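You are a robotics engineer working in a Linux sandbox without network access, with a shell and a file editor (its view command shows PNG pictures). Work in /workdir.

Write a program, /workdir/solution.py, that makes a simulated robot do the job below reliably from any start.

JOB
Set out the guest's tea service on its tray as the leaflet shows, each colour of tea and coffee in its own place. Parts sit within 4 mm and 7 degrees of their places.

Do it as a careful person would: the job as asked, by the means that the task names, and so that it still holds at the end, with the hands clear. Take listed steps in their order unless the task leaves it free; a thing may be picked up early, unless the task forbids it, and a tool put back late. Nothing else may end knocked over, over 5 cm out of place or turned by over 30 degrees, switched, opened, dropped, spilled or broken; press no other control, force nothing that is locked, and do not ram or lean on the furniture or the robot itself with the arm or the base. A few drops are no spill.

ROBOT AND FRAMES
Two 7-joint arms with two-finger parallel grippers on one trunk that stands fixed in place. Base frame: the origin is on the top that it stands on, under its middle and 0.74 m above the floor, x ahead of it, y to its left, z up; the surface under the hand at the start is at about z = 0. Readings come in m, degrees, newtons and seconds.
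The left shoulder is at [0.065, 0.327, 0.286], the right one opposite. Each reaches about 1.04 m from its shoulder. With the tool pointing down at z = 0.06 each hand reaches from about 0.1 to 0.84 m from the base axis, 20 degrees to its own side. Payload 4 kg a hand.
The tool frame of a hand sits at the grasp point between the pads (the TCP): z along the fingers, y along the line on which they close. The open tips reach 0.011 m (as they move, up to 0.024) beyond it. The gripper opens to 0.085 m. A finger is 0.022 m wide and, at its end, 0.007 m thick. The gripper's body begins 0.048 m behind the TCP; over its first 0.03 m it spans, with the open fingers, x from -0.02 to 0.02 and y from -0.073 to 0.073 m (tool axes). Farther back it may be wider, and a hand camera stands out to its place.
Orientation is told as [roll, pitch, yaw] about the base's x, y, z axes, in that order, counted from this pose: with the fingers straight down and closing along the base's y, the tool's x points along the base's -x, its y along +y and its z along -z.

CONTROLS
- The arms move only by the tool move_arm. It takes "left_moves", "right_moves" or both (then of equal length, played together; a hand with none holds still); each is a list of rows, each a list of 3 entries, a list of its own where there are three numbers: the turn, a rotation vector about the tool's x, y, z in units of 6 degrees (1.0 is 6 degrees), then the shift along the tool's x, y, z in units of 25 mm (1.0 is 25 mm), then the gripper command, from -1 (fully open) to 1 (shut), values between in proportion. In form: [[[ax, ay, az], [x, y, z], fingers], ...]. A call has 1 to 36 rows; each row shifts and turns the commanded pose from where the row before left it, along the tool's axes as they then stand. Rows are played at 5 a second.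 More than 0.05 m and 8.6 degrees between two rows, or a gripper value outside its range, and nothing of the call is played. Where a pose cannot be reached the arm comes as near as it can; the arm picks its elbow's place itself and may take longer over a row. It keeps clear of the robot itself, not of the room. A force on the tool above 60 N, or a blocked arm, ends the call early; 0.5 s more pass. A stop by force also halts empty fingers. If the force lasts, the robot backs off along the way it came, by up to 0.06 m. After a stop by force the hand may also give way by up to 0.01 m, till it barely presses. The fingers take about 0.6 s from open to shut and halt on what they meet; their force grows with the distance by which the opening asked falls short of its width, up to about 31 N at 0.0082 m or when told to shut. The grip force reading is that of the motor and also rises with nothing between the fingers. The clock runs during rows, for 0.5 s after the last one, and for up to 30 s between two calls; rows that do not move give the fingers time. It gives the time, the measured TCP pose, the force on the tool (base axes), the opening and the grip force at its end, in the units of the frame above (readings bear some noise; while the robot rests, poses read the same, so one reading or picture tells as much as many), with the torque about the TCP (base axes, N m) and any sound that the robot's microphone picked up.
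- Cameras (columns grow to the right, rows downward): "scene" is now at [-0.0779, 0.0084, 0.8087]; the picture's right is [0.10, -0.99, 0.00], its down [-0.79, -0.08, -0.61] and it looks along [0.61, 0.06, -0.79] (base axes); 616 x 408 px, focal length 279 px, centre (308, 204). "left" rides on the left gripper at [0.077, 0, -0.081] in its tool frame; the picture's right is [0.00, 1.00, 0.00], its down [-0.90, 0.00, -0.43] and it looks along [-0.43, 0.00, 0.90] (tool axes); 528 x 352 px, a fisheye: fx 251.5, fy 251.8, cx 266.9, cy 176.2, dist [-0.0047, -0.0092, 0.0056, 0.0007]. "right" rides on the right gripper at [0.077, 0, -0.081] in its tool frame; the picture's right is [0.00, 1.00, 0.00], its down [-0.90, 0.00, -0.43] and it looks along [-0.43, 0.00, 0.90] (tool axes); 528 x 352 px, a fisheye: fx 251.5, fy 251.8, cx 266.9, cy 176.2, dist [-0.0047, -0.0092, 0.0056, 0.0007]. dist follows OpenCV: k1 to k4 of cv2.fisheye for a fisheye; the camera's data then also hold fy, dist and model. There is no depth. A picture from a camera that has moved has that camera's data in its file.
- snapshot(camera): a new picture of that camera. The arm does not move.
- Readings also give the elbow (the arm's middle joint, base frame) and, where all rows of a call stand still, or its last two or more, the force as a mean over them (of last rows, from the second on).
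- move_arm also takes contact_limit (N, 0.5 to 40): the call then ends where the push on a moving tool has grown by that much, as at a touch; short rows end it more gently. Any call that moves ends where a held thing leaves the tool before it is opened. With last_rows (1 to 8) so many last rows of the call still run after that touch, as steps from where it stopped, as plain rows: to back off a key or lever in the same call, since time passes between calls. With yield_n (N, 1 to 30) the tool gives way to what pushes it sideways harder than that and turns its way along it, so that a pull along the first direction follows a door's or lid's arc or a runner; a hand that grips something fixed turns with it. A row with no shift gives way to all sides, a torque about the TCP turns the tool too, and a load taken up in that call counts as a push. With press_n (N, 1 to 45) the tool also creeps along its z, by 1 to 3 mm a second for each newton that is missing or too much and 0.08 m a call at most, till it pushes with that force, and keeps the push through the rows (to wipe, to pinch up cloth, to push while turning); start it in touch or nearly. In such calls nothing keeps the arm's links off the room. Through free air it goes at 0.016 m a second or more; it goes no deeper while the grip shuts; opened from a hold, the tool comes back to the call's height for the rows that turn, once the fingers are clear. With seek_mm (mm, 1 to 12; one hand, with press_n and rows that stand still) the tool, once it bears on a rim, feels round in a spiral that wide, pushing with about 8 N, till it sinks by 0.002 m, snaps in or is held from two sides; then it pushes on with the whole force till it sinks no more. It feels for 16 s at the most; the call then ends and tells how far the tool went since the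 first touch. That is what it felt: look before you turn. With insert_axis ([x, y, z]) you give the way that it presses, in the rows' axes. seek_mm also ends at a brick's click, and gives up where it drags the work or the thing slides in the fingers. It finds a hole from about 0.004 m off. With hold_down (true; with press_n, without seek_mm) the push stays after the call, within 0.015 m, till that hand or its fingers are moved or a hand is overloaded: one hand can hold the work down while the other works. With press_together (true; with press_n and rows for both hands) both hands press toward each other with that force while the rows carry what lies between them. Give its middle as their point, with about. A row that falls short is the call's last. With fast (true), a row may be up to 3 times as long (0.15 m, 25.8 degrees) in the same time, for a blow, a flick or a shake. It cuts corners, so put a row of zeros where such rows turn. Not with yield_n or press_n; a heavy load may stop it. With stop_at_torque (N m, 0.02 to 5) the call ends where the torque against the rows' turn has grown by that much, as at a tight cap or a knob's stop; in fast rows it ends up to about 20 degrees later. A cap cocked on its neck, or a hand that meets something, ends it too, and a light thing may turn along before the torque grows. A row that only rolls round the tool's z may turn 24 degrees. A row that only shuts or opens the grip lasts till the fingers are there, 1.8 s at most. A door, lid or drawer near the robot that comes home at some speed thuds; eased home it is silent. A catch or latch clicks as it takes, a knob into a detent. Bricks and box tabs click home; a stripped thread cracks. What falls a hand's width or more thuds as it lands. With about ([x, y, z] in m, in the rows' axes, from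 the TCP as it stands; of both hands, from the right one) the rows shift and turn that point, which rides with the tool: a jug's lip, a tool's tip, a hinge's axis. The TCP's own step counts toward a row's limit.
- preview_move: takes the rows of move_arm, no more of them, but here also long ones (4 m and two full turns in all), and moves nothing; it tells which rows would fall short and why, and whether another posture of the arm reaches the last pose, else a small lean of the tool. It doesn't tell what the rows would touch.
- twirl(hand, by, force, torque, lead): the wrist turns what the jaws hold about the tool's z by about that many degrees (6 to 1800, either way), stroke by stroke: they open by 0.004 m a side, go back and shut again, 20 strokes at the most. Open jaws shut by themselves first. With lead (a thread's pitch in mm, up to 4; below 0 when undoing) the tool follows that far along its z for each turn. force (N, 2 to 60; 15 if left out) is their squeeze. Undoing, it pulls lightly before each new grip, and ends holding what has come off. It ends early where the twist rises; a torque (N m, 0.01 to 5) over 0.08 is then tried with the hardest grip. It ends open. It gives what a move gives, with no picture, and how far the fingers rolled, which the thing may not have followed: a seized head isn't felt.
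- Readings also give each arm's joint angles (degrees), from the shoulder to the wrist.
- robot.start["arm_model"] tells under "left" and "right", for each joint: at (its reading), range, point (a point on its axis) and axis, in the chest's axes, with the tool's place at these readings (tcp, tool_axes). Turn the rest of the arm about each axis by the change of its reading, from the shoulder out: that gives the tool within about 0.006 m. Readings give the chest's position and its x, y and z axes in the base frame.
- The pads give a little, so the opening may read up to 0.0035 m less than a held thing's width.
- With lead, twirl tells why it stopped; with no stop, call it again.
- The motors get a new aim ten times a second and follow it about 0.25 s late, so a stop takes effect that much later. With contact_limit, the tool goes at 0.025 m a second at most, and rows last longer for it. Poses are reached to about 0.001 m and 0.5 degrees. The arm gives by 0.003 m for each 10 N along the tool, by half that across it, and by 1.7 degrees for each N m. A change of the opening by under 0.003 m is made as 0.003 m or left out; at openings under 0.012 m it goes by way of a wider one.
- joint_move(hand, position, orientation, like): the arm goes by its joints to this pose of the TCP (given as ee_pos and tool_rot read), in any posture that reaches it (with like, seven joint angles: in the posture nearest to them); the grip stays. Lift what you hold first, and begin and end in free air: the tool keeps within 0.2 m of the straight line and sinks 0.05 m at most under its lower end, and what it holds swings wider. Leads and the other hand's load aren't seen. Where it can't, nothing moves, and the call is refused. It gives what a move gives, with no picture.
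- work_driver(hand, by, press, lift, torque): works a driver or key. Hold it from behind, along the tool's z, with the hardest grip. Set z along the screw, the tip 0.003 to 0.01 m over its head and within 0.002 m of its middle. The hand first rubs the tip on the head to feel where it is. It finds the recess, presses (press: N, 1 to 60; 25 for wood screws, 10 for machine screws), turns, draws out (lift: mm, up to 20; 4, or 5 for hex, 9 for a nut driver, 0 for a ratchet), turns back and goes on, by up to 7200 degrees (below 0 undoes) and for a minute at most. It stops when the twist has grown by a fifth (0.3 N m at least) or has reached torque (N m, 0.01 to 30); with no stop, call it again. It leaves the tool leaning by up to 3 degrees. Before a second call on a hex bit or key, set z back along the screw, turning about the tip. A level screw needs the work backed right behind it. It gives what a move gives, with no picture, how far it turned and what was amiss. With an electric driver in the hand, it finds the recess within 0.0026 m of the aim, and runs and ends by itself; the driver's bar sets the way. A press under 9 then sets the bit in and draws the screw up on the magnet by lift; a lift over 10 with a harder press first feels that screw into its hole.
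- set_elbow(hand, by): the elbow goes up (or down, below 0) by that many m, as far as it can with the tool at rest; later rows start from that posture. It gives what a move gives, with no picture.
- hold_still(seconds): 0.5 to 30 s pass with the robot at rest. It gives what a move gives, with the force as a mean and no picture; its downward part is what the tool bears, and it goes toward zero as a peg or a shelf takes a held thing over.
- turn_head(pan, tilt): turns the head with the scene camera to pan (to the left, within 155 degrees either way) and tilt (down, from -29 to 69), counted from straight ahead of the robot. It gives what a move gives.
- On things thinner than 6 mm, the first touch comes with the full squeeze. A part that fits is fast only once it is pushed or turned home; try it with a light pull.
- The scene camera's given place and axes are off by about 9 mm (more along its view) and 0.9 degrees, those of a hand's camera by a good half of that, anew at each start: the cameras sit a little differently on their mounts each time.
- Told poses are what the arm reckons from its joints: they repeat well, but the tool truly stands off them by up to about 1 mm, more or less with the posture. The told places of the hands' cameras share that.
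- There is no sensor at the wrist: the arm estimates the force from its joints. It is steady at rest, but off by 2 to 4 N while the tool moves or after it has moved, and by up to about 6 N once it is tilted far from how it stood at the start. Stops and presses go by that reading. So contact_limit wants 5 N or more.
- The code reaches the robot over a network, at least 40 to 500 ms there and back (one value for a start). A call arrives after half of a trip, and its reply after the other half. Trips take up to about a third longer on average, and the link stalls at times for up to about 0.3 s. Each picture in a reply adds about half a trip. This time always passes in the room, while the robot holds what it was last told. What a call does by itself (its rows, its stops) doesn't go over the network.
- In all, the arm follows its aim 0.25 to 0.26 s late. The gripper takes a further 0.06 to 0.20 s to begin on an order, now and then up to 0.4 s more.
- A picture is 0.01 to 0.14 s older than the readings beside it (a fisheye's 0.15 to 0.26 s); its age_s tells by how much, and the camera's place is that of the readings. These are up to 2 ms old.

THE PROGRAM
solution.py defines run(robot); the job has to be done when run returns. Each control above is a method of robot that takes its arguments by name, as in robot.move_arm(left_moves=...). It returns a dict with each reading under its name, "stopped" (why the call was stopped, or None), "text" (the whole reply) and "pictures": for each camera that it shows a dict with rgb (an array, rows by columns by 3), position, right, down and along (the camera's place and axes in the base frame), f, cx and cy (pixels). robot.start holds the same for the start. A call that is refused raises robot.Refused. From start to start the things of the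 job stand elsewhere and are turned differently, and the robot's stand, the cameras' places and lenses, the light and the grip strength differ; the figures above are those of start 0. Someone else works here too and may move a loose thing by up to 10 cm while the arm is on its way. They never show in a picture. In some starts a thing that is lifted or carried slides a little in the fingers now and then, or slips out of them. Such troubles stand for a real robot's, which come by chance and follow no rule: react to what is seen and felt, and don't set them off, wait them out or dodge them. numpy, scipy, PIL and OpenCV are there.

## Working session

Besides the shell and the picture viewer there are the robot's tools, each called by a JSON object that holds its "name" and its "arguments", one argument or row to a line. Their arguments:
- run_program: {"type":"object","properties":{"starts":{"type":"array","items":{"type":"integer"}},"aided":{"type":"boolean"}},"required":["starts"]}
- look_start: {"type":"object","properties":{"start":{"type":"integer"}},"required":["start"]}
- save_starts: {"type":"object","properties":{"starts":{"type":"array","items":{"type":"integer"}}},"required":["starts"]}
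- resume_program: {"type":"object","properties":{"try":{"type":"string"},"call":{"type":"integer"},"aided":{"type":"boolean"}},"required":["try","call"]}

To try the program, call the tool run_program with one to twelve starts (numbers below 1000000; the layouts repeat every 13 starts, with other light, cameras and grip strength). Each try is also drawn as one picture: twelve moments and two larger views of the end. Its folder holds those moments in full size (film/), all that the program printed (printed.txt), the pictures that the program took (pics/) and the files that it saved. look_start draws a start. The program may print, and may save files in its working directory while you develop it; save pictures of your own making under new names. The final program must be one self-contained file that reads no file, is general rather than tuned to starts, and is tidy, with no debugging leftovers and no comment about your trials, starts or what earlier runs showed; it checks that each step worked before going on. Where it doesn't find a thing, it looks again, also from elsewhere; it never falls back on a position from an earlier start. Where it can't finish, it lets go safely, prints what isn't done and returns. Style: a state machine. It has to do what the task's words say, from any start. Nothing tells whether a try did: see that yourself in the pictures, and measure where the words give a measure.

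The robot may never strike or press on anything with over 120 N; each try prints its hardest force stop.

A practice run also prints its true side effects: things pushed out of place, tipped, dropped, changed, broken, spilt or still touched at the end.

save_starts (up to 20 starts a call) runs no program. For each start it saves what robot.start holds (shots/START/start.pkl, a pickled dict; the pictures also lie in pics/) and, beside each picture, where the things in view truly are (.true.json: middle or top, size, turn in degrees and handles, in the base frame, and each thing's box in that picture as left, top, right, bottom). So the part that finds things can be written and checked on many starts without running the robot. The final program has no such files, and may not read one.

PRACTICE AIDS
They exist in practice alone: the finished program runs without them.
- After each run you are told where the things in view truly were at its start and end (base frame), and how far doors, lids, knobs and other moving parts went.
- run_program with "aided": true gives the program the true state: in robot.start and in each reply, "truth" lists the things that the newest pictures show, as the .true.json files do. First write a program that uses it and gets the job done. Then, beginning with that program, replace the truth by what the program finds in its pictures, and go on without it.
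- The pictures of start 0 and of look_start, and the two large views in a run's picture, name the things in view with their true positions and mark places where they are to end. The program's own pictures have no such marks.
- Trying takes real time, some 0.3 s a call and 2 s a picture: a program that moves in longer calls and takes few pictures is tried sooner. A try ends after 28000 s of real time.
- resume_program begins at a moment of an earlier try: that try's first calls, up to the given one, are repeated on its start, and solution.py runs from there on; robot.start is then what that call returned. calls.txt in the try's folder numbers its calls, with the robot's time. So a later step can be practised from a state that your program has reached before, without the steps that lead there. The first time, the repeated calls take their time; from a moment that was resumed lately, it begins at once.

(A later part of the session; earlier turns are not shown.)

```bash
cd /workdir && cat src/f_finding.py
```

```text
# --------------------------------------------------------------------------- the table and what stands on it

CELL = 3 * MM
TILE = 0.05
TABLE_HUE = Hue((0.055, -0.085), (0.08, -0.125), 0.02)
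MAT_HUE = Hue((-0.11, 0.11), (-0.16, 0.15), 0.025)


def tints(views, points, hue, blur=1.0):
    """For each view and point: how like the hue the picture is there, and how much that view counts."""
    likeness, weights = [], []
    for view in views:
        at = view.cells(view.project(points))
        likeness.append(cv2.GaussianBlur(view.likeness(hue), (0, 0), blur)[at])
        weights.append(~view.blocked[at] / np.linalg.norm(points - view.eye, axis=1) ** 2)
    return np.array(likeness), np.array(weights)


def mean_tint(views, points, hue, blur=1.0):
    likeness, weights = tints(views, points, hue, blur)
    return (likeness * weights).sum(axis=0) / (weights.sum(axis=0) + 1)


def clearance(points, shapes, enough=0.03):
    """The least distance from the points to the shapes (pairs of solid and pose), up to enough."""
    least = enough
    for solid, pose in shapes:
        near = points[np.linalg.norm(points - pose(solid.middle), axis=1) < solid.reach + least]
        if len(near):
            least = min(least, solid.distance(pose.inverse(near)).min())
    return least


class Table:
    """What stays put: the top, the tray, the mats, the leaflet, and things that are no part of the job."""

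    def __init__(self, tray, views):
        self.tray = tray
        self.frame = tray @ Pose([-0.45, -0.7, 0])
        self.size = (250, 440)
        self.cells = self.frame(np.array(list(np.ndindex(*self.size, 1))) * CELL)
        self.leaflet = self.find_leaflet(views)
        self.mats = self.find_mats(views)
        self.holders = []
        taken = self.under([(TRAY, tray), *self.mats], 6 * MM)
        bare = self.opened(mean_tint(views, self.cells, TABLE_HUE) > 0.5) | taken
        labels, _ = ndimage.label(bare)
        self.top = np.zeros(self.size, bool)
        self.top[ndimage.find_objects(labels)[labels[self.index(tray.p)] - 1]] = True
        local = self.leaflet.inverse(self.cells)
        self.behind_leaflet = ((local[:, 2] < 0) & (np.abs(local[:, 1]) < 0.216)).reshape(self.size)
        self.clutter = np.zeros((0, 3))

    def index(self, points):
        at = np.round(self.frame.inverse(points)[..., :2] / CELL).astype(int)
        return at[..., 0].clip(0, self.size[0] - 1), at[..., 1].clip(0, self.size[1] - 1)

    def opened(self, mask, size=3):
        return ndimage.binary_opening(mask.reshape(self.size), np.ones((size, size)))

    def under(self, shapes, margin):
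        """The cells that the shapes stand over."""
        mask = np.zeros(self.size, np.uint8)
        for solid, pose in shapes:
            cv2.fillConvexPoly(mask, cv2.convexHull(np.c_[self.index(pose(solid.skin))[::-1]].astype(np.int32)), 1)
        return ndimage.distance_transform_edt(mask == 0) * CELL <= margin

    def find_leaflet(self, views):
        shifts, best = grid(0.07, 0.1, 4 * MM), []
        for yaw in np.arange(-12, 12.1, 1.2):
            pose = self.tray @ Pose([-0.19, 0, 8 * MM], about(EZ, yaw) @ about(EY, 59))
            fits, seen = np.sum([agreement(LEAFLET, pose, view, shifts, 80) for view in views], axis=0)
            score = fits / (seen + 0.2)
            best.append((score.max(), pose.shifted(shifts[score.argmax()])))
        score, pose = max(best, key=lambda pair: pair[0])
        if score < 0.2:
            raise Trouble("the leaflet's stand was not found")
        return align(LEAFLET, pose, views, (10, 10, 0, 0, 0, 3)).pose

    def find_mats(self, views):
        labels, count = ndimage.label(self.opened(mean_tint(views, self.cells + EZ * MAT, MAT_HUE) > 0.4))
        patches = [self.cells[labels.ravel() == label] for label in range(1, count + 1)]
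        mats = []
        for side in (-1, 1):
            own = [patch for patch in patches
                   if len(patch) > 150 and 0.15 < side * self.tray.inverse(patch.mean(axis=0))[1] < 0.46]
            if own:
                centre, size, yaw = cv2.minAreaRect(np.vstack(own)[:, :2].astype(np.float32))
                x, y = (np.array(size) + CELL) / 2 / MM
                mats.append((Solid(Block((-x, -y, 0), (x, y, MAT / MM))), level(*centre, 0, yaw)))
        return mats

    def map_clutter(self, views, things):
        """Notes where things stand that are no part of the job, from the colour of the top."""
        bare = np.zeros(len(self.cells), bool)
        for hue, z in ((TABLE_HUE, 0.0), (MAT_HUE, MAT)):
            likeness, weights = tints(views, self.cells + EZ * z, hue)
            bare |= ((likeness > 0.3) & (weights > 0)).any(axis=0)
        known = self.under([(TRAY, self.tray), *self.mats, *(thing.shape for thing in things)], 12 * MM)
        strange = (~bare & (weights > 0).any(axis=0)).reshape(self.size) & ~known & ~self.behind_leaflet
        strange = self.opened(strange & ndimage.binary_erosion(self.top, iterations=5), 5)
        spread = np.indices(self.size).sum(axis=0) % 2 == 0
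        self.clutter = np.vstack([self.cells[(strange & spread).ravel()] + EZ * z for z in (0.02, 0.04, 0.06, 0.08)])

    def inside_mat(self, points):
        """How far the points lie inside a mat's border; below zero outside."""
        return np.max([np.full(len(points), -1.0)] + [(mat.pieces[0].half - np.abs(pose.inverse(points)))[:, :2].min(axis=1)
                                                      for mat, pose in self.mats], axis=0)

    def on_tray(self, point):
        return bool((np.abs(self.tray.inverse(point)) < TRAY.pieces[0].half)[:2].all())

    def supports(self, points):
        """The lowest and the highest level at which a part may stand at each of the points."""
        local, inside = self.tray.inverse(points), self.inside_mat(points)
        deck = np.max([(np.abs(local - piece.middle) < piece.half)[:, :2].all(axis=1) * 2 * piece.half[2]
                       for piece in TRAY.pieces], axis=0)
        return np.c_[np.where(deck > 0, 7.5 * MM, MAT * (inside > 6 * MM)), np.maximum(deck, MAT * (inside > -0.02))]

    @property
    def shapes(self):
        return [(TRAY, self.tray), (LEAFLET_STAND, self.leaflet), *self.mats, *self.holders]


# --------------------------------------------------------------------------- finding the parts

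def best_views(views, point, most=3):
    """The views that show a point best, each with a weight."""
    weighed = [(view.eye[2] ** 0.5 / np.linalg.norm(view.eye - point) ** 2.5, view) for view in views
               if view.sees(point + grid(0.02, 0.02, 0.02)).mean() > 0.3]
    weighed = sorted(weighed, key=lambda pair: -pair[0])[:most]
    return [(weight / weighed[0][0], view) for weight, view in weighed]


def edge_fits(solid, pose, view, others=()):
    """How well each visible point of the outline lies on an edge of the picture, from -1 to 1."""
    points, tangents = visible_outline(solid, pose, view, others)
    if len(points) < 3:
        return np.zeros(0)
    pixels, normals, _ = view.trace(points, tangents)
    return (view.flow[view.cells(pixels)] * doubled(normals)).sum(axis=1)


def evidence(kind, pose, views, others=()):
    """How well the pictures bear out the part at this pose: its edges, its colour, and how much of it shows."""
    edges = colour = shown = tinted = 0.0
    for weight, view in best_views(views, pose(kind.solid.middle)):
        fits = edge_fits(kind.solid, pose, view, others)
        share = weight / len(kind.solid.outline(pose.inverse(view.eye))[0])
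        edges, shown = edges + share * fits.sum(), shown + share * len(fits)
        core = pose(kind.solid.core)
        core = core[unhidden(core, view, others)]
        colour += weight * view.likeness(kind.hue)[view.cells(view.project(core))].sum()
        tinted += weight * len(core)
    return edges / (shown + 0.05), colour / (tinted + 2), shown


def merit(kind, pose, views, others=()):
    """One figure for the evidence. Colour counts less with a cup, whose inside may lie in deep shade."""
    edges, colour, shown = evidence(kind, pose, views, others)
    return edges * min(1.0, (0.8 if kind.body else 0.5) + colour / 0.7) if shown > 0.2 else 0.0


def stances(kind, fallen):
    """The ways a part may be turned, standing or lying."""
    step = np.degrees(4.5 * MM / kind.solid.reach)
    if fallen:
        return [about(EZ, yaw) @ about(EY, tilt) @ about(EZ, 90) for tilt in kind.lying
                for yaw in (np.arange(0, 360, 1.4 * step) if tilt < 180 else [0])]
    return [about(EZ, yaw) for yaw in (np.arange(0, 360 / kind.fold, step) if kind.fold > 1 else [0])]


def rest_height(solid, R):
    return -(solid.skin @ R[2]).min()


def suspects(kind, fallen, cells, views, table):
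    """The poses at which the part's outline and colour best match the pictures, best first."""
    body, turns = kind.body or kind.solid, stances(kind, fallen)
    if kind.thin and not fallen:
        cells = cells[table.inside_mat(cells) > 0.01]
    if not turns or not len(cells):
        return []
    floors = table.supports(cells)
    height = rest_height(body, turns[0]) + body.core.mean(axis=0) @ turns[0][2]
    middles = cells + EZ * (floors.mean(axis=1) + height)[:, None]
    tint = mean_tint(views, middles, kind.hue, blur=2.0)
    chosen = np.flatnonzero(tint > 0.18)
    keys = np.floor(cells[chosen, :2] / TILE) @ [1000, 1]
    tiles = sorted((chosen[keys == key] for key in np.unique(keys)), key=lambda tile: -np.sort(tint[tile])[-30:].sum())
    found = []
    for tile in tiles[:200 if len(turns) == 1 else 20]:
        twice = tile[floors[tile, 1] > floors[tile, 0]]
        spots = np.vstack([cells[tile] + EZ * floors[tile, :1], cells[twice] + EZ * floors[twice, 1:]])
        centre, seeing, best = spots.mean(axis=0), best_views(views, middles[tile].mean(axis=0)), []
        for R in turns:
            pose = Pose(centre - R @ body.middle * [1, 1, 0] + EZ * rest_height(body, R), R)
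            total, shown = np.zeros(len(spots)), 0.25
            for weight, view in seeing:
                fits, seen = agreement(body, pose, view, spots - centre, most=50)
                total, shown = total + weight * fits, shown + weight * seen
            score = total / shown + 0.2 * tint[np.r_[tile, twice]]
            best.append((score.max(), pose.shifted(spots[score.argmax()] - centre)))
        found += sorted(best, key=lambda pair: -pair[0])[:2 if fallen else 1]
    return [pose for _, pose in sorted(found, key=lambda pair: -pair[0])]


def with_handle(pose, views):
    """Turns a cup about its axis to where the pictures show its handle: by its edges, and as white beside the cup."""
    def score(turned):
        total = 0.0
        for view in views:
            rod = turned(HANDLE.pieces[0].points)
            rod = rod[unhidden(rod + 0.1 * unit(rod - view.eye), view, [(CUP_BODY, pose)])]
            total += (edge_fits(HANDLE, turned, view, [(CUP_BODY, pose)]) - 0.2).sum()
            total += 0.6 * (view.likeness(WHITE)[view.cells(view.project(rod))] - 0.5).sum()
        return total

    turns = [pose @ Pose(R=about(EZ, spin)) for spin in range(0, 360, 5)]
    return max((turned for turned in turns if turned(HANDLE.skin)[:, 2].min() > -6 * MM), key=score, default=pose)


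def settle(kind, pose, views, table, others=(), spans=(4, 2.5, 1.5, 1.5)):
    """Fits a part to the pictures: level on what is under it, unless a tilted pose is clearly better."""
    solid = kind.solid
    views = [view for _, view in best_views(views, pose(solid.middle))]
    spin = 6 if kind.fold else 0
    starts, fits = [pose], []
    if pose.tilt < 35:
        middle = pose(solid.middle)
        floors = table.supports(middle[None])[0]
        for floor in set(floors):
            flat = level(*middle[:2], floor, pose.yaw) @ Pose(-solid.middle * [1, 1, 0])
            flat = align(solid, flat, views, (6, 6, 0, 0, 0, spin), spans, others).pose
            fits.append((merit(kind, flat, views, others) * 1.06, flat))
        if floors[0] < floors[1] and not kind.thin:
            flat = max(fits, key=lambda pair: pair[0])[1].at_height(floors.mean())
            starts += [flat.turned(about(EZ, yaw) @ EX * 0.3, flat(solid.middle)) for yaw in range(0, 360, 60)]
    for start in starts:
        free = align(solid, start, views, (6, 6, 4, 10, 10, spin), spans, others, axes=start.R).pose
        fits.append((merit(kind, free, views, others), free))
    score, pose = max(fits, key=lambda pair: pair[0])
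    return Thing(kind, pose, score)


def seated(place, tray, views, others, favour=0.06):
    """The part with its foot in its place, where it may lean a little: a list of one, if the pictures show it there."""
    kind, fits = place.kind, []
    views = [view for _, view in best_views(views, place.on(tray).p)]
    for lean in (0, -2.5, 2.5) if kind is WELCOME else (0,):
        start = place.on(tray) @ Pose(R=about(EX, lean))
        slack = (1.2, 1.2, 0.3, 1.5, 1.5, {0: 0, 2: 0.5}.get(kind.fold, 4))
        pose = align(kind.solid, start, views, slack, (5, 3, 1.5, 1.5), others, pivot=start.p).pose
        fits.append((merit(kind, pose, views, others), pose))
    score, pose = max(fits, key=lambda pair: pair[0])
    return [Thing(kind, pose, score * (1.06 + favour))] if score > 0.35 else []


def overlap(thing, other):
    """Whether two parts claim the same room."""
    apart = np.linalg.norm(thing.middle - other.middle)
    return apart < 0.015 or apart < 0.15 and any(
        clearance(a.pose(np.vstack([a.kind.solid.core, a.kind.solid.skin])), [b.shape]) < -1.2 * MM - 0.04 * apart
        for a, b in ((thing, other), (other, thing)))


def detect(wanted, views, table, known, near=None):
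    """Looks in the views for the wanted parts (a list of kinds), clear of the known ones: standing, then lying."""
    found, guesses = [], []
    for fallen, enough in ((False, 0.52), (True, 0.4)):
        missing = list(wanted)
        for thing in found:
            missing.remove(thing.kind)
        free = ndimage.binary_dilation(table.top, iterations=2) & ~table.behind_leaflet
        cells = table.cells[(free & ~table.under([thing.shape for thing in known + found], 0)).ravel()]
        if near is not None:
            cells = cells[np.linalg.norm((cells - near)[:, :2], axis=1) < 0.16]
        for kind in dict.fromkeys(missing):
            for pose in suspects(kind, fallen, cells, views, table)[:2 * missing.count(kind) + 3]:
                others = [thing.shape for thing in known + found if np.linalg.norm(thing.pose.p - pose.p) < 0.15]
                if kind.body:
                    seeing = [view for _, view in best_views(views, pose.p)]
                    pose = align(kind.body, pose, seeing, (6, 6, 3, 4, 4, 0), axes=pose.R).pose
                    pose = with_handle(pose, seeing)
                if merit(kind, pose, views, others) > 0.15:
                    guesses.append(settle(kind, pose, views, table, others))
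        for guess in sorted(guesses, key=lambda thing: -thing.merit):
            if guess.merit > enough and guess.kind in missing and not any(overlap(guess, other) for other in known + found):
                missing.remove(guess.kind)
                found.append(guess)
    return found


def in_hand(thing, held, view, keen):
    """The held part's pose in the tool's frame, from a picture.

    The part may have slid along the pads or swung about the line between them; keen takes any sign of that.
    A heavy part that was picked up from its side is likely to have swung."""
    kind, solid, pose, closing = thing.kind, thing.kind.solid, view.tool @ held, view.tool.R[:, 1]
    endwise = abs(closing @ pose.R[:, 2]) > 0.7
    upright = view.tool.R[:, 2] if endwise else pose.R[:, 2]
    axes, spin = np.c_[np.cross(closing, upright), closing, upright], 3 * (kind.fold == 1 and not endwise)
    most_doubt = 0.08 if thing.fallen and kind in (COFFEE_CUP, WATER) else 1.0

    def fitted(start, slack):
        fit = align(solid, start, [view], slack, (5, 3, 1.5, 1.5), axes=axes, pivot=start(solid.middle * EZ))
        return merit(kind, fit.pose, [view]) + 0.1 * np.log(fit.count + 1), fit.pose

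    if kind.thin:
        return held
    steady = fitted(pose, (1.0, 0.5, 0, 0, 0, spin))
    shifts, starts = grid(0.014, 0.014, 0.002)[:, :2] @ view.tool.R[:, ::2].T, [pose]
    for swing in range(-60, 61, 4):
        swung = pose.turned(closing * np.radians(swing), view.tool(EZ * 0.01))
        fits, seen = agreement(solid, swung, view, shifts)
        starts.append(swung.shifted(shifts[(fits / (seen + 0.4) - 3 * np.linalg.norm(shifts, axis=1)).argmax()]))
    choices = [(steady[0] + 0.06 * (not keen), steady[1])]
    for start in starts:
        score, slid = fitted(start, (3, 0.4, 4, 0, 6, spin))
        moved = slid.apart(pose, solid.core)
        choices.append((score - min(6 * moved + (moved / 0.035) ** 2, most_doubt), slid))
    return view.tool.inverse @ max(choices, key=lambda pair: pair[0])[1]
```

```bash
cd /workdir && cat src/g_planning.py
```

```text
# --------------------------------------------------------------------------- planning

ROOMY = 6 * MM
LIFT = 0.07


def inside_box(points, low, high):
    return points[((points > low) & (points < high)).all(axis=1)]


class Obstacles:
    """What a hand and its load have to keep clear of: known shapes, and points on other things."""

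    def __init__(self, shapes, clutter):
        self.shapes, self.clutter = shapes, clutter
        self.skins = [pose(solid.skin) for solid, pose in shapes]
        self.boxes = [(skin.min(axis=0), skin.max(axis=0)) for skin in self.skins]

    def gaps(self, solid, pose, enough):
        """The distances from the solid to the table and to each shape that is nearer than enough."""
        points, inverse = pose(solid.skin), pose.inverse
        low, high = points.min(axis=0) - enough, points.max(axis=0) + enough
        gaps = [points[:, 2].min()]
        for (other, place), skin, (least, most) in zip(self.shapes, self.skins, self.boxes):
            if (low < most).all() and (high > least).all():
                mine, theirs = inside_box(points, least - enough, most + enough), inside_box(skin, low, high)
                gaps.append(min(other.distance(place.inverse(mine)).min(initial=enough),
                                solid.distance(inverse(theirs)).min(initial=enough)))
        return np.minimum(gaps, enough)

    def crowding(self, solid, pose):
        """How much of the clutter is in the solid's way."""
        near = self.clutter[np.linalg.norm(self.clutter - pose(solid.middle), axis=1) < solid.reach]
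        return np.clip(1 - solid.distance(pose.inverse(near)) / ROOMY, 0, 2).sum()

    def clear(self, solid, pose, margin):
        return self.gaps(solid, pose, margin).min() >= margin


@lru_cache(maxsize=None)
def grips(kind):
    """The ways to hold the part: each a cost, a hold, and the tool's pose in the part's frame."""
    own, found = Obstacles([(kind.solid, Pose(EZ))], None), []
    for hold in kind.holds:
        for spot, depth, side, yaw, pitch in itertools.product(hold.spots, hold.depths, hold.sides, hold.yaws, hold.pitches):
            R = about(EX, 90 * hold.endwise) @ pointing(180 + yaw, pitch)
            grip = Pose((np.array(spot) + R @ [side, 0, depth - tip_reach(hold.width)]) * MM, R)
            if hold.feel or all(own.clear(hand(hold.width + gap, hold.width), grip.shifted(EZ), 2.5 * MM) for gap in (8, 16)):
                cost = 1.5 * kind.holds.index(hold) + 0.35 * hold.depths.index(depth) + 0.1 * hold.spots.index(spot)
                found.append((cost + (yaw / 160) ** 2 * (not hold.endwise), hold, grip))
    return found


def lean_cost(R):
    """What speaks against the tool's axes: its lean, and the slope of the line on which it closes."""
    lean, slope = angle_between(R[:, 2], -EZ), abs(np.degrees(np.arcsin(R[2, 1])))
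    return (lean / 25) ** 2 + (slope / 14) ** 2 if lean < 70 and slope < 40 else np.inf


def reach_cost(arm, tool, obstacles):
    """What speaks against the arm's posture at a pose of the tool, and the angle of its last joint there."""
    posture = arm.chain.posture(tool)
    if posture is None or arm.chain.posture(tool.shifted(EZ * LIFT), margin=2) is None:
        return np.inf, 0.0
    points = arm.chain.forward(np.radians(posture))[1]
    links = np.vstack([np.linspace(points[a], points[b], 12) for a, b in ((1, 3), (3, 5), (5, 6))])
    if clearance(links, obstacles.shapes, 0.07) < 0.07:
        return np.inf, 0.0
    stretched, straight_wrist = max(0, 35 - posture[3]) / 15, max(0, 15 - abs(posture[5])) / 10
    return stretched ** 2 + straight_wrist ** 2 + (posture[6] / 220) ** 4, posture[6]


@dataclass
class Stance:
    """One end of a move: the part's pose, the opening (mm) of the jaws around it and the angle of the last joint."""

    cost: float
    part: Pose
    opening: float
    wrist: float


def stances_at(arm, poses, grip, hold, obstacles, gaps, drops=(0,)):
    """The ways in which the arm can have the part at each of the poses; gaps maps a finger's gap to its cost."""
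    found = []
    for pose in poses:
        cost = lean_cost(pose.R @ grip.R)
        if cost < np.inf:
            reach, wrist = reach_cost(arm, pose @ grip, obstacles)
            cost += reach
        options = []
        for drop, (gap, extra) in itertools.product(drops, gaps.items()):
            extra += 0.12 * drop
            if cost == np.inf or options and min(option.cost for option in options) <= cost + extra:
                continue
            part, opening = pose.shifted(EZ * drop * MM), max(hold.width + 2 * gap, 13)
            jaws = hand(opening, hold.width)
            room = obstacles.gaps(jaws, part @ grip, ROOMY)
            if room.min() > 0.6 * MM and (abs(pose.R[2] @ grip.R[:, 1]) < 0.1 or all(
                    obstacles.clear(jaws, way_out(part @ grip, (part @ grip).p[2] + rise), 2 * MM) for rise in (0.02, 0.04))):
                extra += 4 * ((1 - room / ROOMY) ** 3).sum() + 2 * np.log1p(obstacles.crowding(jaws, part @ grip))
                options.append(Stance(cost + extra, part, opening, wrist))
        found += sorted(options, key=lambda option: option.cost)[:1]
    return found


PICK_GAPS = {7: 0.0, 5: 0.2, 3: 0.8, 2: 1.6}
RELEASE_GAPS = {5: 0.0, 3: 0.1, 1.7: 0.4}


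@dataclass
class Plan:
    """How an arm brings a part to a place, or to a free spot if place is None.

    grip is the tool's pose in the part's frame, goal the part's pose when it is let go; openings are in mm."""

    cost: float
    arm: Arm
    thing: Thing
    hold: Hold
    grip: Pose
    goal: Pose
    taking: float
    leaving: float
    place: Place = None

    @property
    def entry(self):
        """Over how long a way down the part is guided at its goal."""
        return (self.place.entry if self.place else 12) * MM

    @property
    def drop(self):
        return self.goal.p[2] - self.place.at[2] * MM if self.place else 0.0


def plan_move(thing, goals, place, arms, obstacles, limit=np.inf):
    """The cheapest way to bring the part to one of the goals, or None; arms maps each arm to the cost of using it."""
    kind, best = thing.kind, None
    starts = [thing.pose @ turned for turned in kind.turns]
    bounds = [(rank + min(lean_cost(start.R @ grip.R) for start in starts)
               + min(lean_cost(goal.R @ grip.R) for goal in goals) + extra, rank + extra, arm, hold, grip)
              for rank, hold, grip in grips(kind) for arm, extra in arms.items()]
    for bound, cost, arm, hold, grip in sorted(bounds, key=lambda entry: entry[0]):
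        if bound >= limit:
            break
        picks = stances_at(arm, starts, grip, hold, obstacles, PICK_GAPS)
        puts = picks and stances_at(arm, goals, grip, hold, obstacles, RELEASE_GAPS, place.drops if place else (0,))
        for pick, put in itertools.product(picks, puts):
            total = cost + pick.cost + put.cost + abs(pick.wrist - put.wrist) / 300
            if total < (best.cost if best else limit):
                turned = thing.pose.inverse @ pick.part
                best = Plan(total, arm, thing, hold, turned @ grip, put.part @ turned.inverse,
                            pick.opening, put.opening, place)
                limit = min(limit, 0.8 * total - 0.2)
    return best


def plan_put(plan, held, goals, place, obstacles):
    """The plan changed to the cheapest of the goals for a part that is already in the hand, or None."""
    arm, drops = plan.arm, place.drops if place else (0,)
    puts = stances_at(arm, goals, held.inverse, plan.hold, obstacles, RELEASE_GAPS, drops)
    put = min(puts, key=lambda stance: stance.cost + abs(stance.wrist - arm.joints[6]) / 100, default=None)
    return put and replace(plan, goal=put.part, leaving=put.opening, place=place)


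def free_spots(thing, table, shapes, count=3):
    """Level spots near the part that have the most room around them."""
    taken = table.under([(TRAY, table.tray), *table.holders, *shapes], 0) | table.behind_leaflet | ~table.top
    taken[table.index(table.clutter)] = True
    room = ndimage.distance_transform_edt(~taken).ravel() * CELL
    inside, size = table.inside_mat(table.cells), min(thing.kind.solid.reach, 0.05)
    score = np.minimum(room, 0.1) - 0.08 * np.linalg.norm(table.cells - thing.middle, axis=1)
    score[(room < size + 0.012) | (np.abs(inside) < size)] = -np.inf
    spots = []
    while len(spots) < count and score.max() > -np.inf:
        best = score.argmax()
        spots.append(table.cells[best] + EZ * MAT * (inside[best] > 0))
        score[np.linalg.norm(table.cells - spots[-1], axis=1) < 0.06] = -np.inf
    return spots


def resting(kind, spots, turns):
    """The part's poses on each of the spots, turned to each of the given axes."""
    return [Pose(spot - R @ kind.solid.middle * [1, 1, 0] + EZ * rest_height(kind.body or kind.solid, R), R)
            for spot in spots for R in turns]


def standing_on(spots, kind):
    return resting(kind, spots, [about(EZ, yaw) for yaw in range(0, 360, 30)])


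def lying_on(spots, kind):
    """Poses of the part on its side with its top toward the robot, from which it can be stood up."""
    return resting(kind, spots, [about(EZ, yaw) @ about(EY, kind.lying[0]) @ about(EZ, roll)
                                 for yaw in (150, 180, 210) for roll in kind.rolls])


def way_out(tool, height):
    """The tool's pose drawn up to a height, square to the line on which the jaws close."""
    up = EZ - tool.R[:, 1] * tool.R[2, 1]
    return tool.shifted(up * (height - tool.p[2]) / up[2])


def hover_route(arm, tool, obstacles):
    """Poses on either side of a grasp and then above it, as low as the open hand passes over everything."""
    behind = tool.shifted(-tool.R[:, 2] * 0.045)
    sides = [behind.shifted(tool.R[:, 1] * [1, 1, 0] * side) for side in (-0.04, 0.04)]
    for height in np.arange(tool.p[2] + 0.045, 0.3, 0.01):
        route = [arm.raised(pose, height) for pose in (*sides, way_out(tool, height))]
        passed = [Pose(point, tool.R) for a, b in zip(route, route[1:]) for point in np.linspace(a.p, b.p, 7)]
        if all(obstacles.clear(hand(85), pose, 0.015) and not obstacles.crowding(hand(85), pose) for pose in passed):
            return route
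    raise Trouble("there is no room for the hand over the part")


def roomiest(tool, obstacles, loads):
    """The tool's pose shifted a little sideways, away from what its loads brush against."""
    def crowded(shift):
        gaps = np.concatenate([obstacles.gaps(solid, tool.shifted(shift) @ held, 8 * MM) for solid, held in loads])
        return (8 * MM - gaps).sum() + 0.2 * np.linalg.norm(shift)

    return tool.shifted(min(grid(8 * MM, 8 * MM, 4 * MM), key=crowded))


def carrying_route(arm, goal, obstacles, loads):
    """Poses up, across and down to goal, as low as clears everything; loads are solids with their poses in the tool."""
    start = arm.aimed
    for height in np.arange(min(start.p[2], goal.p[2]), 0.5, 0.008):
        up, over = arm.raised(start, height), arm.raised(goal, height)
        across = [up, *arm.line(up, over, arm.joints, 0.015)[0]]
        if all(obstacles.clear(solid, pose @ held, 0.016) and not obstacles.crowding(solid, pose.shifted(-0.05 * EZ) @ held)
               for solid, held in loads for pose in across):
            return [start.at_height(min(up.p[2], start.p[2] + LIFT)), up, over,
                    goal.at_height(min(over.p[2], goal.p[2] + LIFT)), goal]
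    raise Trouble("there is no free way")


def viewpoint(arm, target, distance, side):
    """A pose from which the hand camera looks at target, the hand turned by about side from the line of the arm."""
    azimuth = heading(target - arm.chain.shoulder)
    choices = sorted((abs(tilt - 12) / 15 + abs(wrap(yaw - side)) / 40, tilt, yaw)
                     for tilt in (12, 0, 25, -15, -30) for yaw in range(0, 360, 15))
    for _, tilt, yaw in choices:
        R = pointing(azimuth + yaw, 25.5 - tilt)
        pose = Pose(target - R @ (CAMERA + distance * GAZE), R)
        pose = pose.at_height(max(pose.p[2], 0.33 if pose.p[0] < 0.42 else 0.2))
        if arm.chain.posture(pose, margin=8) is not None:
            return pose
    return None
```

```bash
cd /workdir && cat src/h_job.py
```

```text
# --------------------------------------------------------------------------- the job

SURVEY_SPOTS = [(-0.03, 0.28), (0.11, 0.34), (0.12, 0.0), (0.11, -0.37), (0.13, -0.5), (0.0, -0.27), (-0.17, -0.35)]
NUDGES = [(0, 0), (0, 0), (1.2, 0), (-1.2, 0), (0, 0.7), (0, -0.7), (2.5, 0), (-2.5, 0), (4, 0), (-4, 0)]
HEADROOM = 10 * MM
EASY = 8.0


class State(Enum):
    FIND_TRAY = auto()
    SURVEY = auto()
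    SEARCH = auto()
    STUDY = auto()
    CHOOSE = auto()
    DETOUR = auto()
    APPROACH = auto()
    GRASP = auto()
    CARRY = auto()
    AIM = auto()
    FOLLOW_TRAY = auto()
    SEAT = auto()
    RELEASE = auto()
    VERIFY = auto()
    RECOVER = auto()
    INSPECT = auto()
    FINISH = auto()
    DONE = auto()


class Job:
    """The state machine: each state is the method of its name, and returns the state that follows."""

    def __init__(self, robot):
        self.rig = Rig(robot)
        self.arms = [Arm(self.rig, side) for side in ("right", "left")]
        self.arm = None             # the arm in use; the other one is parked
        self.tray = self.table = None
        self.loose = []             # the parts that are not yet in place
        self.seated = {}            # the places that are filled, each with its part
        self.bystanders = []        # things that are no part of the job
        self.last_seen = []         # spots from which a part has gone
        self.subject = None         # the part that needs a closer look or a detour
        self.plan = None
        self.held = None            # the pose of the held part in the tool's frame
        self.target = None          # the tool's pose that seats it
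        self.misses = 0             # how often it has not gone in
        self.tries = Counter()

    def run(self):
        state = State.FIND_TRAY
        while state is not State.DONE:
            try:
                state = getattr(self, state.name.lower())()
            except Exception as trouble:
                print(f"{state.name.lower()}: {trouble}")
                state = State.RECOVER if self.may_try("recover", 30) else State.FINISH

    # ---- what is known

    def may_try(self, what, most):
        self.tries[what] += 1
        return self.tries[what] <= most

    def things(self):
        return [*self.loose, *self.seated.values(), *self.bystanders]

    def shapes(self, but=None):
        return [thing.shape for thing in self.things() if thing is not but]

    def around(self, point, but=None):
        """The shapes that may hide something at the point."""
        return [(solid, pose) for solid, pose in self.shapes(but) + self.table.holders
                if np.linalg.norm(pose(solid.middle) - point) < solid.reach + 0.11]

    def covers(self, thing):
        """The shapes that may hide the part."""
        return self.around(thing.middle, but=thing) + [(TRAY.walls, self.tray)] * self.table.on_tray(thing.middle)

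    def obstacles(self, but=None):
        return Obstacles(self.table.shapes + self.shapes(but), self.table.clutter)

    def open_places(self):
        return [place for place in LEAFLET_STEPS if place not in self.seated]

    def goals(self, place):
        return [place.on(self.tray) @ turned for turned in place.kind.turns]

    def spots(self, thing):
        return free_spots(thing, self.table, self.shapes(but=thing))

    def missing(self):
        kinds = Counter(place.kind for place in self.open_places()) - Counter(thing.kind for thing in self.loose)
        return list(kinds.elements())

    def lose(self, thing, where=None):
        self.loose.remove(thing)
        self.last_seen.append(thing.middle if where is None else where)

    def gone(self, thing, views):
        """Whether the views show that the part is no longer where it was."""
        others = self.covers(thing)
        if evidence(thing.kind, thing.pose, views, others)[2] < 0.6:
            return False
        fit = align(thing.kind.solid, thing.pose, views, (3, 3, 3, 0, 0, 0), (6, 3, 1.5), others)
        return merit(thing.kind, fit.pose, views, others) < 0.25

    def measure(self, thing, views, favour=0.06):
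        """The part as the views show it near where it was, or None; in doubt, a part at its place sits in it."""
        if self.table.on_tray(thing.middle):
            self.refit_tray(thing.middle, views, self.around(thing.middle))
        others, place = self.covers(thing), self.open_places()[0]
        seen = settle(thing.kind, thing.pose, views, self.table, others, (8, 4, 2.5, 1.5, 1.5))
        if thing.kind is place.kind and np.linalg.norm((thing.pose.p - place.on(self.tray).p)[:2]) < 0.015:
            seen = max([seen, *seated(place, self.tray, views, others, favour)], key=lambda fit: fit.merit)
        return seen if seen.merit > 0.32 else None

    def find(self, views, near=None):
        """Adds the missing parts that the views show; the next one may already sit in its place."""
        unmet = [kind for kind in BYSTANDERS if all(thing.kind is not kind for thing in self.bystanders)]
        for thing in detect(self.missing() + unmet, views, self.table, self.things(), near):
            (self.bystanders if thing.kind in BYSTANDERS else self.loose).append(thing)
        place = self.open_places()[0]
        if self.tries[place] and place.kind in self.missing():
            self.loose += seated(place, self.tray, views, self.around(place.on(self.tray).p) + [(TRAY.walls, self.tray)])

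    def refit_tray(self, point, views, others):
        """Fits the tray to the views around a point; tells whether they show it there."""
        fit = align(TRAY, self.tray, views, (3, 3, 0, 0, 0, 0.1), (5, 3, 1.5, 1.5), others, pivot=point, focus=point)
        if fit.support > 0.3:
            self.move_tray(fit.pose)
        return fit.support > 0.3

    def move_tray(self, pose):
        """Notes a new pose of the tray, and of everything that goes with it."""
        shift, self.tray = pose @ self.tray.inverse, pose
        if self.table:
            for thing in self.things():
                if self.table.on_tray(thing.middle):
                    thing.pose = shift @ thing.pose
            if self.plan and self.plan.place:
                self.plan.goal = shift @ self.plan.goal
            self.table.tray = pose

    # ---- moving the empty hand

    def use(self, arm):
        if self.arm not in (None, arm):
            self.travel(self.arm.home)
        self.arm = arm

    def travel(self, goal):
        """Rises until the swing to above goal is clear, swings there and comes down."""
        arm = self.arm
        obstacles = self.obstacles() if self.table else Obstacles([], None)
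        for height in (0.2, 0.25, 0.3, 0.35, 0.4):
            if arm.pose.p[2] < height - 0.01:
                arm.go(arm.raised(arm.aimed, height), pace=0.04, rest=0)
            over = arm.raised(goal, height)
            sweep = arm.sweep(over)
            if sweep and all(obstacles.clear(hand(85), pose, 0.035) for pose in sweep):
                arm.swing(over)
                if arm.off(goal)[0] > 3 * MM:
                    arm.go(goal, pace=0.04, rest=2)
                return
        raise Trouble(f"there is no free way for the {arm.side} hand")

    def look_at(self, target, distance, sides):
        """Pictures of the target from each of the sides that the arm in use can reach."""
        views = []
        for side in sides:
            pose = viewpoint(self.arm, target, distance, side)
            if pose is not None and all(view.tool.apart(pose, [CAMERA]) > 0.015 for view in views):
                self.travel(pose)
                views.append(self.arm.look())
        return views

    def arm_for(self, point):
        return self.arms[int(point[1] > -0.02)]

    # ---- states: looking

    def find_tray(self):
        """Parks the arms, then finds the tray with the head's camera."""
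        for arm in self.arms:
            arm.go(arm.raised(arm.aimed, 0.36))
            arm.swing(arm.home)
        for pan, spread in ((None, 20), (0, 20), (30, 180), (-25, 180)):
            if pan is not None:
                self.rig.call("turn_head", pan=pan, tilt=52)
            view = View(self.rig.call("snapshot", camera="scene")["pictures"]["scene"])
            score, pose = seek_tray([view], level(0.53, 0.15, 0), (0.16, 0.55), spread)
            if score > 0.42:
                self.tray = align(TRAY, pose, [view], (30, 30, 0, 0, 0, 5)).pose
                return State.SURVEY
        print("The tray was not found.")
        return State.FINISH

    def survey_with(self, arm):
        """Pictures of the tray and of the arm's side of the table; on the first visit they calibrate its camera."""
        self.use(arm)
        outward = (self.tray.p - arm.chain.shoulder) * [1, 1, 0]
        middle = self.tray.p - unit(outward) * np.clip(np.linalg.norm(outward) - 0.62, 0, 0.12)
        views = of_tray = self.look_at(middle + EZ * 0.01, 0.28, (90, 180, 270))
        for spot in SURVEY_SPOTS:
            if self.arm_for(self.tray([*spot, 0])) is arm:
                views = views + self.look_at(self.tray([*spot, 0]), 0.32, (180,))
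        if self.arm_for(self.tray.p + EY * 0.1) is arm:
            views = views + self.look_at(self.tray([-0.1, 0, 0.1]), 0.3, (180,))
        if of_tray and not arm.calibrated:
            mount, fit = calibrate(views, arm.mount, seek_tray(of_tray, self.tray, (0.05, 0.05), 6)[1])
            if fit.support > 0.6:
                arm.mount, arm.cast, arm.calibrated = mount, colour_cast(of_tray, fit.pose), True
                self.move_tray(fit.pose)
            for view in views:
                view.cast = arm.cast
        return views if arm.calibrated else []

    def survey(self):
        """Looks over the whole table and finds the parts that are not yet in place."""
        if not self.may_try("survey", 5):
            return State.FINISH
        views = [view for arm in sorted(self.arms, key=lambda arm: arm is self.arm_for(self.tray.p + EY * 0.1))
                 for view in self.survey_with(arm)]
        if len(views) < 5:
            raise Trouble("the hand cameras do not show the tray")
        first = self.table is None
        if first:
            self.table = Table(self.tray, views)
        self.loose, self.last_seen = [], []
        self.find(views)
        if first:
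            self.table.holders = [(HOLDER, thing.pose) for thing in self.loose if thing.kind.thin]
            self.table.map_clutter(views, self.things())
        return State.CHOOSE

    def search(self):
        """Looks again where something has gone from its spot."""
        spot = self.last_seen.pop() * [1, 1, 0]
        self.use(self.arm_for(spot))
        views = self.look_at(spot, 0.28, (110, 250, 180))
        for thing in list(self.loose):
            if np.linalg.norm((thing.middle - spot)[:2]) < 0.13 and self.gone(thing, views):
                self.loose.remove(thing)
        self.find(views, near=spot)
        return State.CHOOSE

    def study(self):
        """Measures an awkward part, and what stands around it, from all sides."""
        thing = self.subject
        self.use(self.arm_for(thing.middle))
        views = self.look_at(thing.middle, 0.22, (60, 120, 180, 240, 300))
        if thing.kind.body:
            thing.pose = with_handle(thing.pose, views)
        for other in self.loose + self.bystanders:
            if other is not thing and clearance(thing.middle[None], [other.shape], 0.08) < 0.08:
                other.pose = (self.measure(other, views) or other).pose
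        seen = self.measure(thing, views)
        if seen is None:
            self.lose(thing)
        else:
            thing.pose, thing.studied = seen.pose, True
        return State.CHOOSE

    def inspect(self):
        """Looks over the finished tray; what has left its place is sought and set in again."""
        self.use(self.arm_for(self.tray.p))
        views = self.look_at(self.tray.p, 0.28, (110, 250, 180))
        for place, thing in list(self.seated.items()):
            if self.gone(thing, views):
                del self.seated[place]
                self.last_seen.append(thing.middle)
        return State.CHOOSE if self.open_places() and self.may_try("inspect", 2) else State.FINISH

    # ---- states: planning

    def cheapest(self, choices, limit=np.inf):
        """The best plan among the choices: each a part, its goals, their place and an extra cost."""
        best = None
        for thing, goals, place, extra in choices:
            arms = {arm: extra + 0.5 * (arm is not self.arm) for arm in self.arms if arm.calibrated}
            if goals:
                best = plan_move(thing, goals, place, arms, self.obstacles(but=thing), best.cost if best else limit) or best
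        return best

    def choose(self):
        """Plans the leaflet's next step."""
        if not self.open_places():
            return State.INSPECT
        place = self.open_places()[0]
        for thing in self.loose:
            if place.holds(thing, self.tray):
                self.loose.remove(thing)
                self.seated[place] = thing
                return State.CHOOSE
        if self.last_seen:
            return State.SEARCH
        things = [thing for thing in self.loose if thing.kind is place.kind]
        if not things:
            return State.SURVEY
        if not self.may_try(place, 20):
            return State.FINISH
        things = [thing for thing in self.loose if self.table.on_tray(thing.middle) and (
            thing.kind is place.kind or np.linalg.norm(thing.middle - place.on(self.tray).p) < 0.07)] or things
        self.plan = self.cheapest([(thing, self.goals(place), place, 0) for thing in things
                                   if thing.kind is place.kind and not thing.fallen], EASY)
        if self.plan:
            return State.APPROACH
        self.subject = min(things, key=lambda thing: (thing.kind is place.kind, self.tries[thing, "no way"], thing.pose.tilt))
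        return State.DETOUR if self.subject.studied else State.STUDY

    def detour(self):
        """Plans for an awkward part: a harder move to its place, standing it on a free spot, or laying it anew."""
        thing, place = self.subject, self.open_places()[0]
        spots, again = self.spots(thing), 20 * self.tries[thing.kind, "set aside"]
        choices = [(thing, standing_on(spots, thing.kind), None, 0 if thing.fallen else 3 + again)]
        if thing.fallen:
            choices.append((thing, lying_on(spots, thing.kind), None, 7 + again))
        elif thing.kind is place.kind:
            choices.append((thing, self.goals(place), place, 0))
        self.plan = self.cheapest(choices)
        if self.plan is None:
            thing.studied = False
            if self.may_try((thing, "no way"), 2):
                return State.CHOOSE
            print(f"No way was found to move the {thing.kind.name}.")
            return State.FINISH
        return State.APPROACH

    # ---- states: moving one part

    def approach(self):
        """Hovers over the part and measures it from two sides."""
        plan, arm, thing = self.plan, self.plan.arm, self.plan.thing
        self.use(arm)
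        if arm.asked < FULL_OPEN:
            arm.open_to(FULL_OPEN)
        hovers = hover_route(arm, thing.pose @ plan.grip, self.obstacles())
        self.travel(hovers[0])
        views = [arm.look()]
        arm.go(hovers[1], rest=2)
        views.append(arm.look())
        for other in list(self.loose):
            if other is not thing and np.linalg.norm(other.middle - thing.middle) < 0.17 and self.gone(other, views):
                self.lose(other)
        seen = self.measure(thing, views)
        if seen is None:
            self.lose(thing)
        if self.last_seen:
            return State.CHOOSE
        moved = np.linalg.norm(seen.middle - thing.middle) > 7 * MM or angle_between(seen.pose.R[:, 2], thing.pose.R[:, 2]) > 8
        thing.pose = seen.pose
        if moved:
            return State.CHOOSE
        tool, height, arm.asked = thing.pose @ plan.grip, hovers[2].p[2], plan.taking * MM
        arm.go(arm.raised(way_out(tool, height), height), rest=0)
        arm.go(way_out(tool, tool.p[2] + 0.04), pace=0.02)
        return State.GRASP

    def grasp(self):
        """Comes down around the part, makes sure that it is still there, and closes the jaws."""
        plan, arm, thing = self.plan, self.arm, self.plan.thing
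        hold, tool = plan.hold, thing.pose @ plan.grip
        if arm.feel(tool.p + EZ * 3 * MM * hold.feel, 4 * MM) < 2 * MM and not self.gone(thing, [arm.look()]):
            if hold.feel:
                thing.pose = thing.pose.shifted(EZ * (arm.feel(tool.p - EZ * 4 * MM, 0.8 * MM, TOUCH - 1) - 3 * MM))
                tool = thing.pose @ plan.grip
                arm.go(tool)
            if arm.close_on(hold.width * MM, hold.squeeze * MM):
                self.held = tool.shifted(tool.R @ (tool.inverse(arm.pose.p) * [1, 0, 1])).inverse @ thing.pose
                self.misses = 0
                return State.CARRY
            arm.open_to(plan.taking * MM)
        arm.go(way_out(arm.aimed, tool.p[2] + LIFT))
        self.lose(thing)
        return State.CHOOSE

    def carry(self):
        """Lifts the part a little, rights it if it leans, and brings it over its goal on a low way."""
        plan, arm, solid = self.plan, self.arm, self.plan.thing.kind.solid
        loads, obstacles = [(hand(round(arm.opening / MM)), Pose()), (solid, self.held)], self.obstacles(but=plan.thing)
        lifted = arm.aimed.shifted(EZ * 0.012)
        guided = plan.thing.kind.thin or self.table.on_tray(lifted.p)
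        arm.go(lifted if guided else roomiest(lifted, obstacles, loads), pace=0.006, rest=0)
        part = arm.aimed @ self.held
        righted = arm.aimed.turned(unit(np.cross(part.R[:, 2], EZ)) * np.radians(part.tilt), part(solid.middle))
        if 5 < part.tilt < 35 and all(obstacles.clear(load, righted @ held, 2 * MM) for load, held in loads):
            arm.go(righted, rest=0)
        over = plan.goal.shifted(EZ * (plan.entry + HEADROOM)) @ self.held.inverse
        arm.go(*carrying_route(arm, over, obstacles, loads), pace=0.015, rest=2)
        return State.AIM

    def aim(self):
        """Finds the tool's pose that puts the held part at its goal, from a picture of both."""
        plan, arm, thing = self.plan, self.arm, self.plan.thing
        if not arm.holding:
            raise Trouble(f"the {thing.kind.name} has slipped out")
        view = arm.look()
        before, self.held = self.held, in_hand(thing, self.held, view, keen=self.misses == 1)
        if self.held.apart(before, thing.kind.solid.skin) > 5 * MM and self.may_try((thing, "slid"), 5):
            return self.replan(plan.place)
        others = self.around(plan.goal.p, but=thing) + [(thing.kind.solid, arm.pose @ self.held)]
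        if plan.place and not self.refit_tray(plan.goal.p, [view], others) and self.may_try((plan.place, "tray"), 1):
            return State.FOLLOW_TRAY
        across, (along_pads, across_pads) = unit(arm.aimed.R[:, 1] * [1, 1, 0]), NUDGES[self.misses]
        self.target = plan.goal.shifted((np.cross(across, EZ) * along_pads + across * across_pads) * MM) @ self.held.inverse
        return State.SEAT

    def replan(self, place):
        """Plans anew for the part in the hand: to its place if the grip still allows that, else to a free spot."""
        plan, thing = self.plan, self.plan.thing
        obstacles, spots = self.obstacles(but=thing), self.spots(thing)
        if place:
            choices = [(self.goals(place), place)]
        else:
            choices = [([plan.goal], None)]
        choices.append(([thing.pose] if thing.kind.thin else standing_on(spots, thing.kind), None))
        choices.append(([thing.pose] + (lying_on(spots, thing.kind) if thing.kind.lying else []), None))
        for goals, place in choices:
            changed = plan_put(plan, self.held, goals, place, obstacles)
            if changed:
                self.plan = changed
                return State.CARRY
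        raise Trouble(f"there is nowhere to put the {thing.kind.name}")

    def follow_tray(self):
        """Looks for the tray from higher up, since it does not show where it stood."""
        arm, thing = self.arm, self.plan.thing
        arm.go(arm.raised(arm.aimed, arm.pose.p[2] + 0.12), rest=2)
        view = arm.look()
        fit = align(TRAY, seek_tray([view], self.tray, (0.11, 0.11), 30)[1], [view], (8, 8, 0, 0, 0, 3),
                    others=[(thing.kind.solid, arm.pose @ self.held)])
        if fit.support > 0.35 and fit.pose.apart(self.tray, TRAY.skin) > 4 * MM:
            self.move_tray(fit.pose)
        return self.replan(self.plan.place)

    def seat(self):
        """Lowers the part until it touches, and checks by the height that it has gone in."""
        plan, arm, target = self.plan, self.arm, self.target
        over = target.shifted(EZ * (plan.entry + HEADROOM))
        beyond = 0 if plan.drop > MM else 4 * MM
        arm.go(over, pace=0.01)
        short = arm.feel(target.p - EZ * beyond, 1.2 * MM) - beyond
        if 2.5 * MM < short < plan.entry / 2:
            arm.feel(target.p - EZ * beyond, 1.2 * MM, 2 * TOUCH)
        if short < plan.entry / 2 or not arm.holding:
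            return State.RELEASE
        arm.go(over, pace=0.008, rest=2)
        self.misses += 1
        if self.misses == len(NUDGES):
            raise Trouble(f"the {plan.thing.kind.name} does not go in")
        return State.AIM

    def release(self):
        """Lets go and backs off."""
        plan, arm = self.plan, self.arm
        arm.open_to(plan.leaving * MM, rest=3)
        self.held = None
        self.tries[plan.thing.kind, "set aside"] = 0 if plan.place else self.tries[plan.thing.kind, "set aside"] + 1
        plan.thing.pose, plan.thing.studied = plan.goal.shifted(-EZ * plan.drop), False
        tool = arm.aimed
        arm.go(way_out(tool, tool.p[2] + 0.02), pace=0.008, rest=0)
        arm.go(way_out(tool, tool.p[2] + 0.055), rest=0)
        arm.open_to(FULL_OPEN, rest=3)
        return State.VERIFY

    def verify(self):
        """Checks in a picture that the part has come to stand where it should."""
        plan, thing = self.plan, self.plan.thing
        seen = self.measure(thing, [self.arm.look()], favour=0.2)
        if seen and (plan.place is None or plan.place.holds(seen, self.tray)):
            thing.pose = seen.pose
            return State.CHOOSE
        self.subject = thing
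        return State.STUDY

    # ---- states: when something has gone wrong, and the end

    def let_go(self):
        """Sets down what the hand still holds right where it is, and backs off."""
        arm = self.arm
        while arm.holding and arm.pose.p[2] > 0 and arm.feel(arm.aimed.p - EZ * 0.05, 2 * MM) < 2 * MM:
            pass
        self.lose(self.plan.thing, (arm.pose @ self.held).p)
        self.held = None
        arm.open_to(self.plan.taking * MM, rest=3)
        arm.go(arm.raised(arm.aimed, arm.pose.p[2] + LIFT), pace=0.015)

    def recover(self):
        """Puts back what is still in the hand; what has slipped out is sought where the hand stood."""
        if self.table is None:
            return State.FIND_TRAY if self.may_try("start", 3) else State.FINISH
        if self.held is None:
            return State.CHOOSE
        if self.arm.holding and self.may_try((self.plan.thing, "put back"), 2):
            self.plan, self.misses = replace(self.plan, goal=self.plan.thing.pose, place=None), 0
            return self.replan(None)
        self.let_go()
        return State.CHOOSE

    def finish(self):
        """Frees and parks the hands, and tells what is not done."""
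        for place in self.open_places():
            print(f"Not done: the {place.kind.name} is not in its place.")
        try:
            if self.held is not None:
                self.let_go()
            if self.arm is not None:
                self.travel(self.arm.home)
        except Trouble as trouble:
            print(f"finish: {trouble}")
        return State.DONE


def run(robot):
    Job(robot).run()
```

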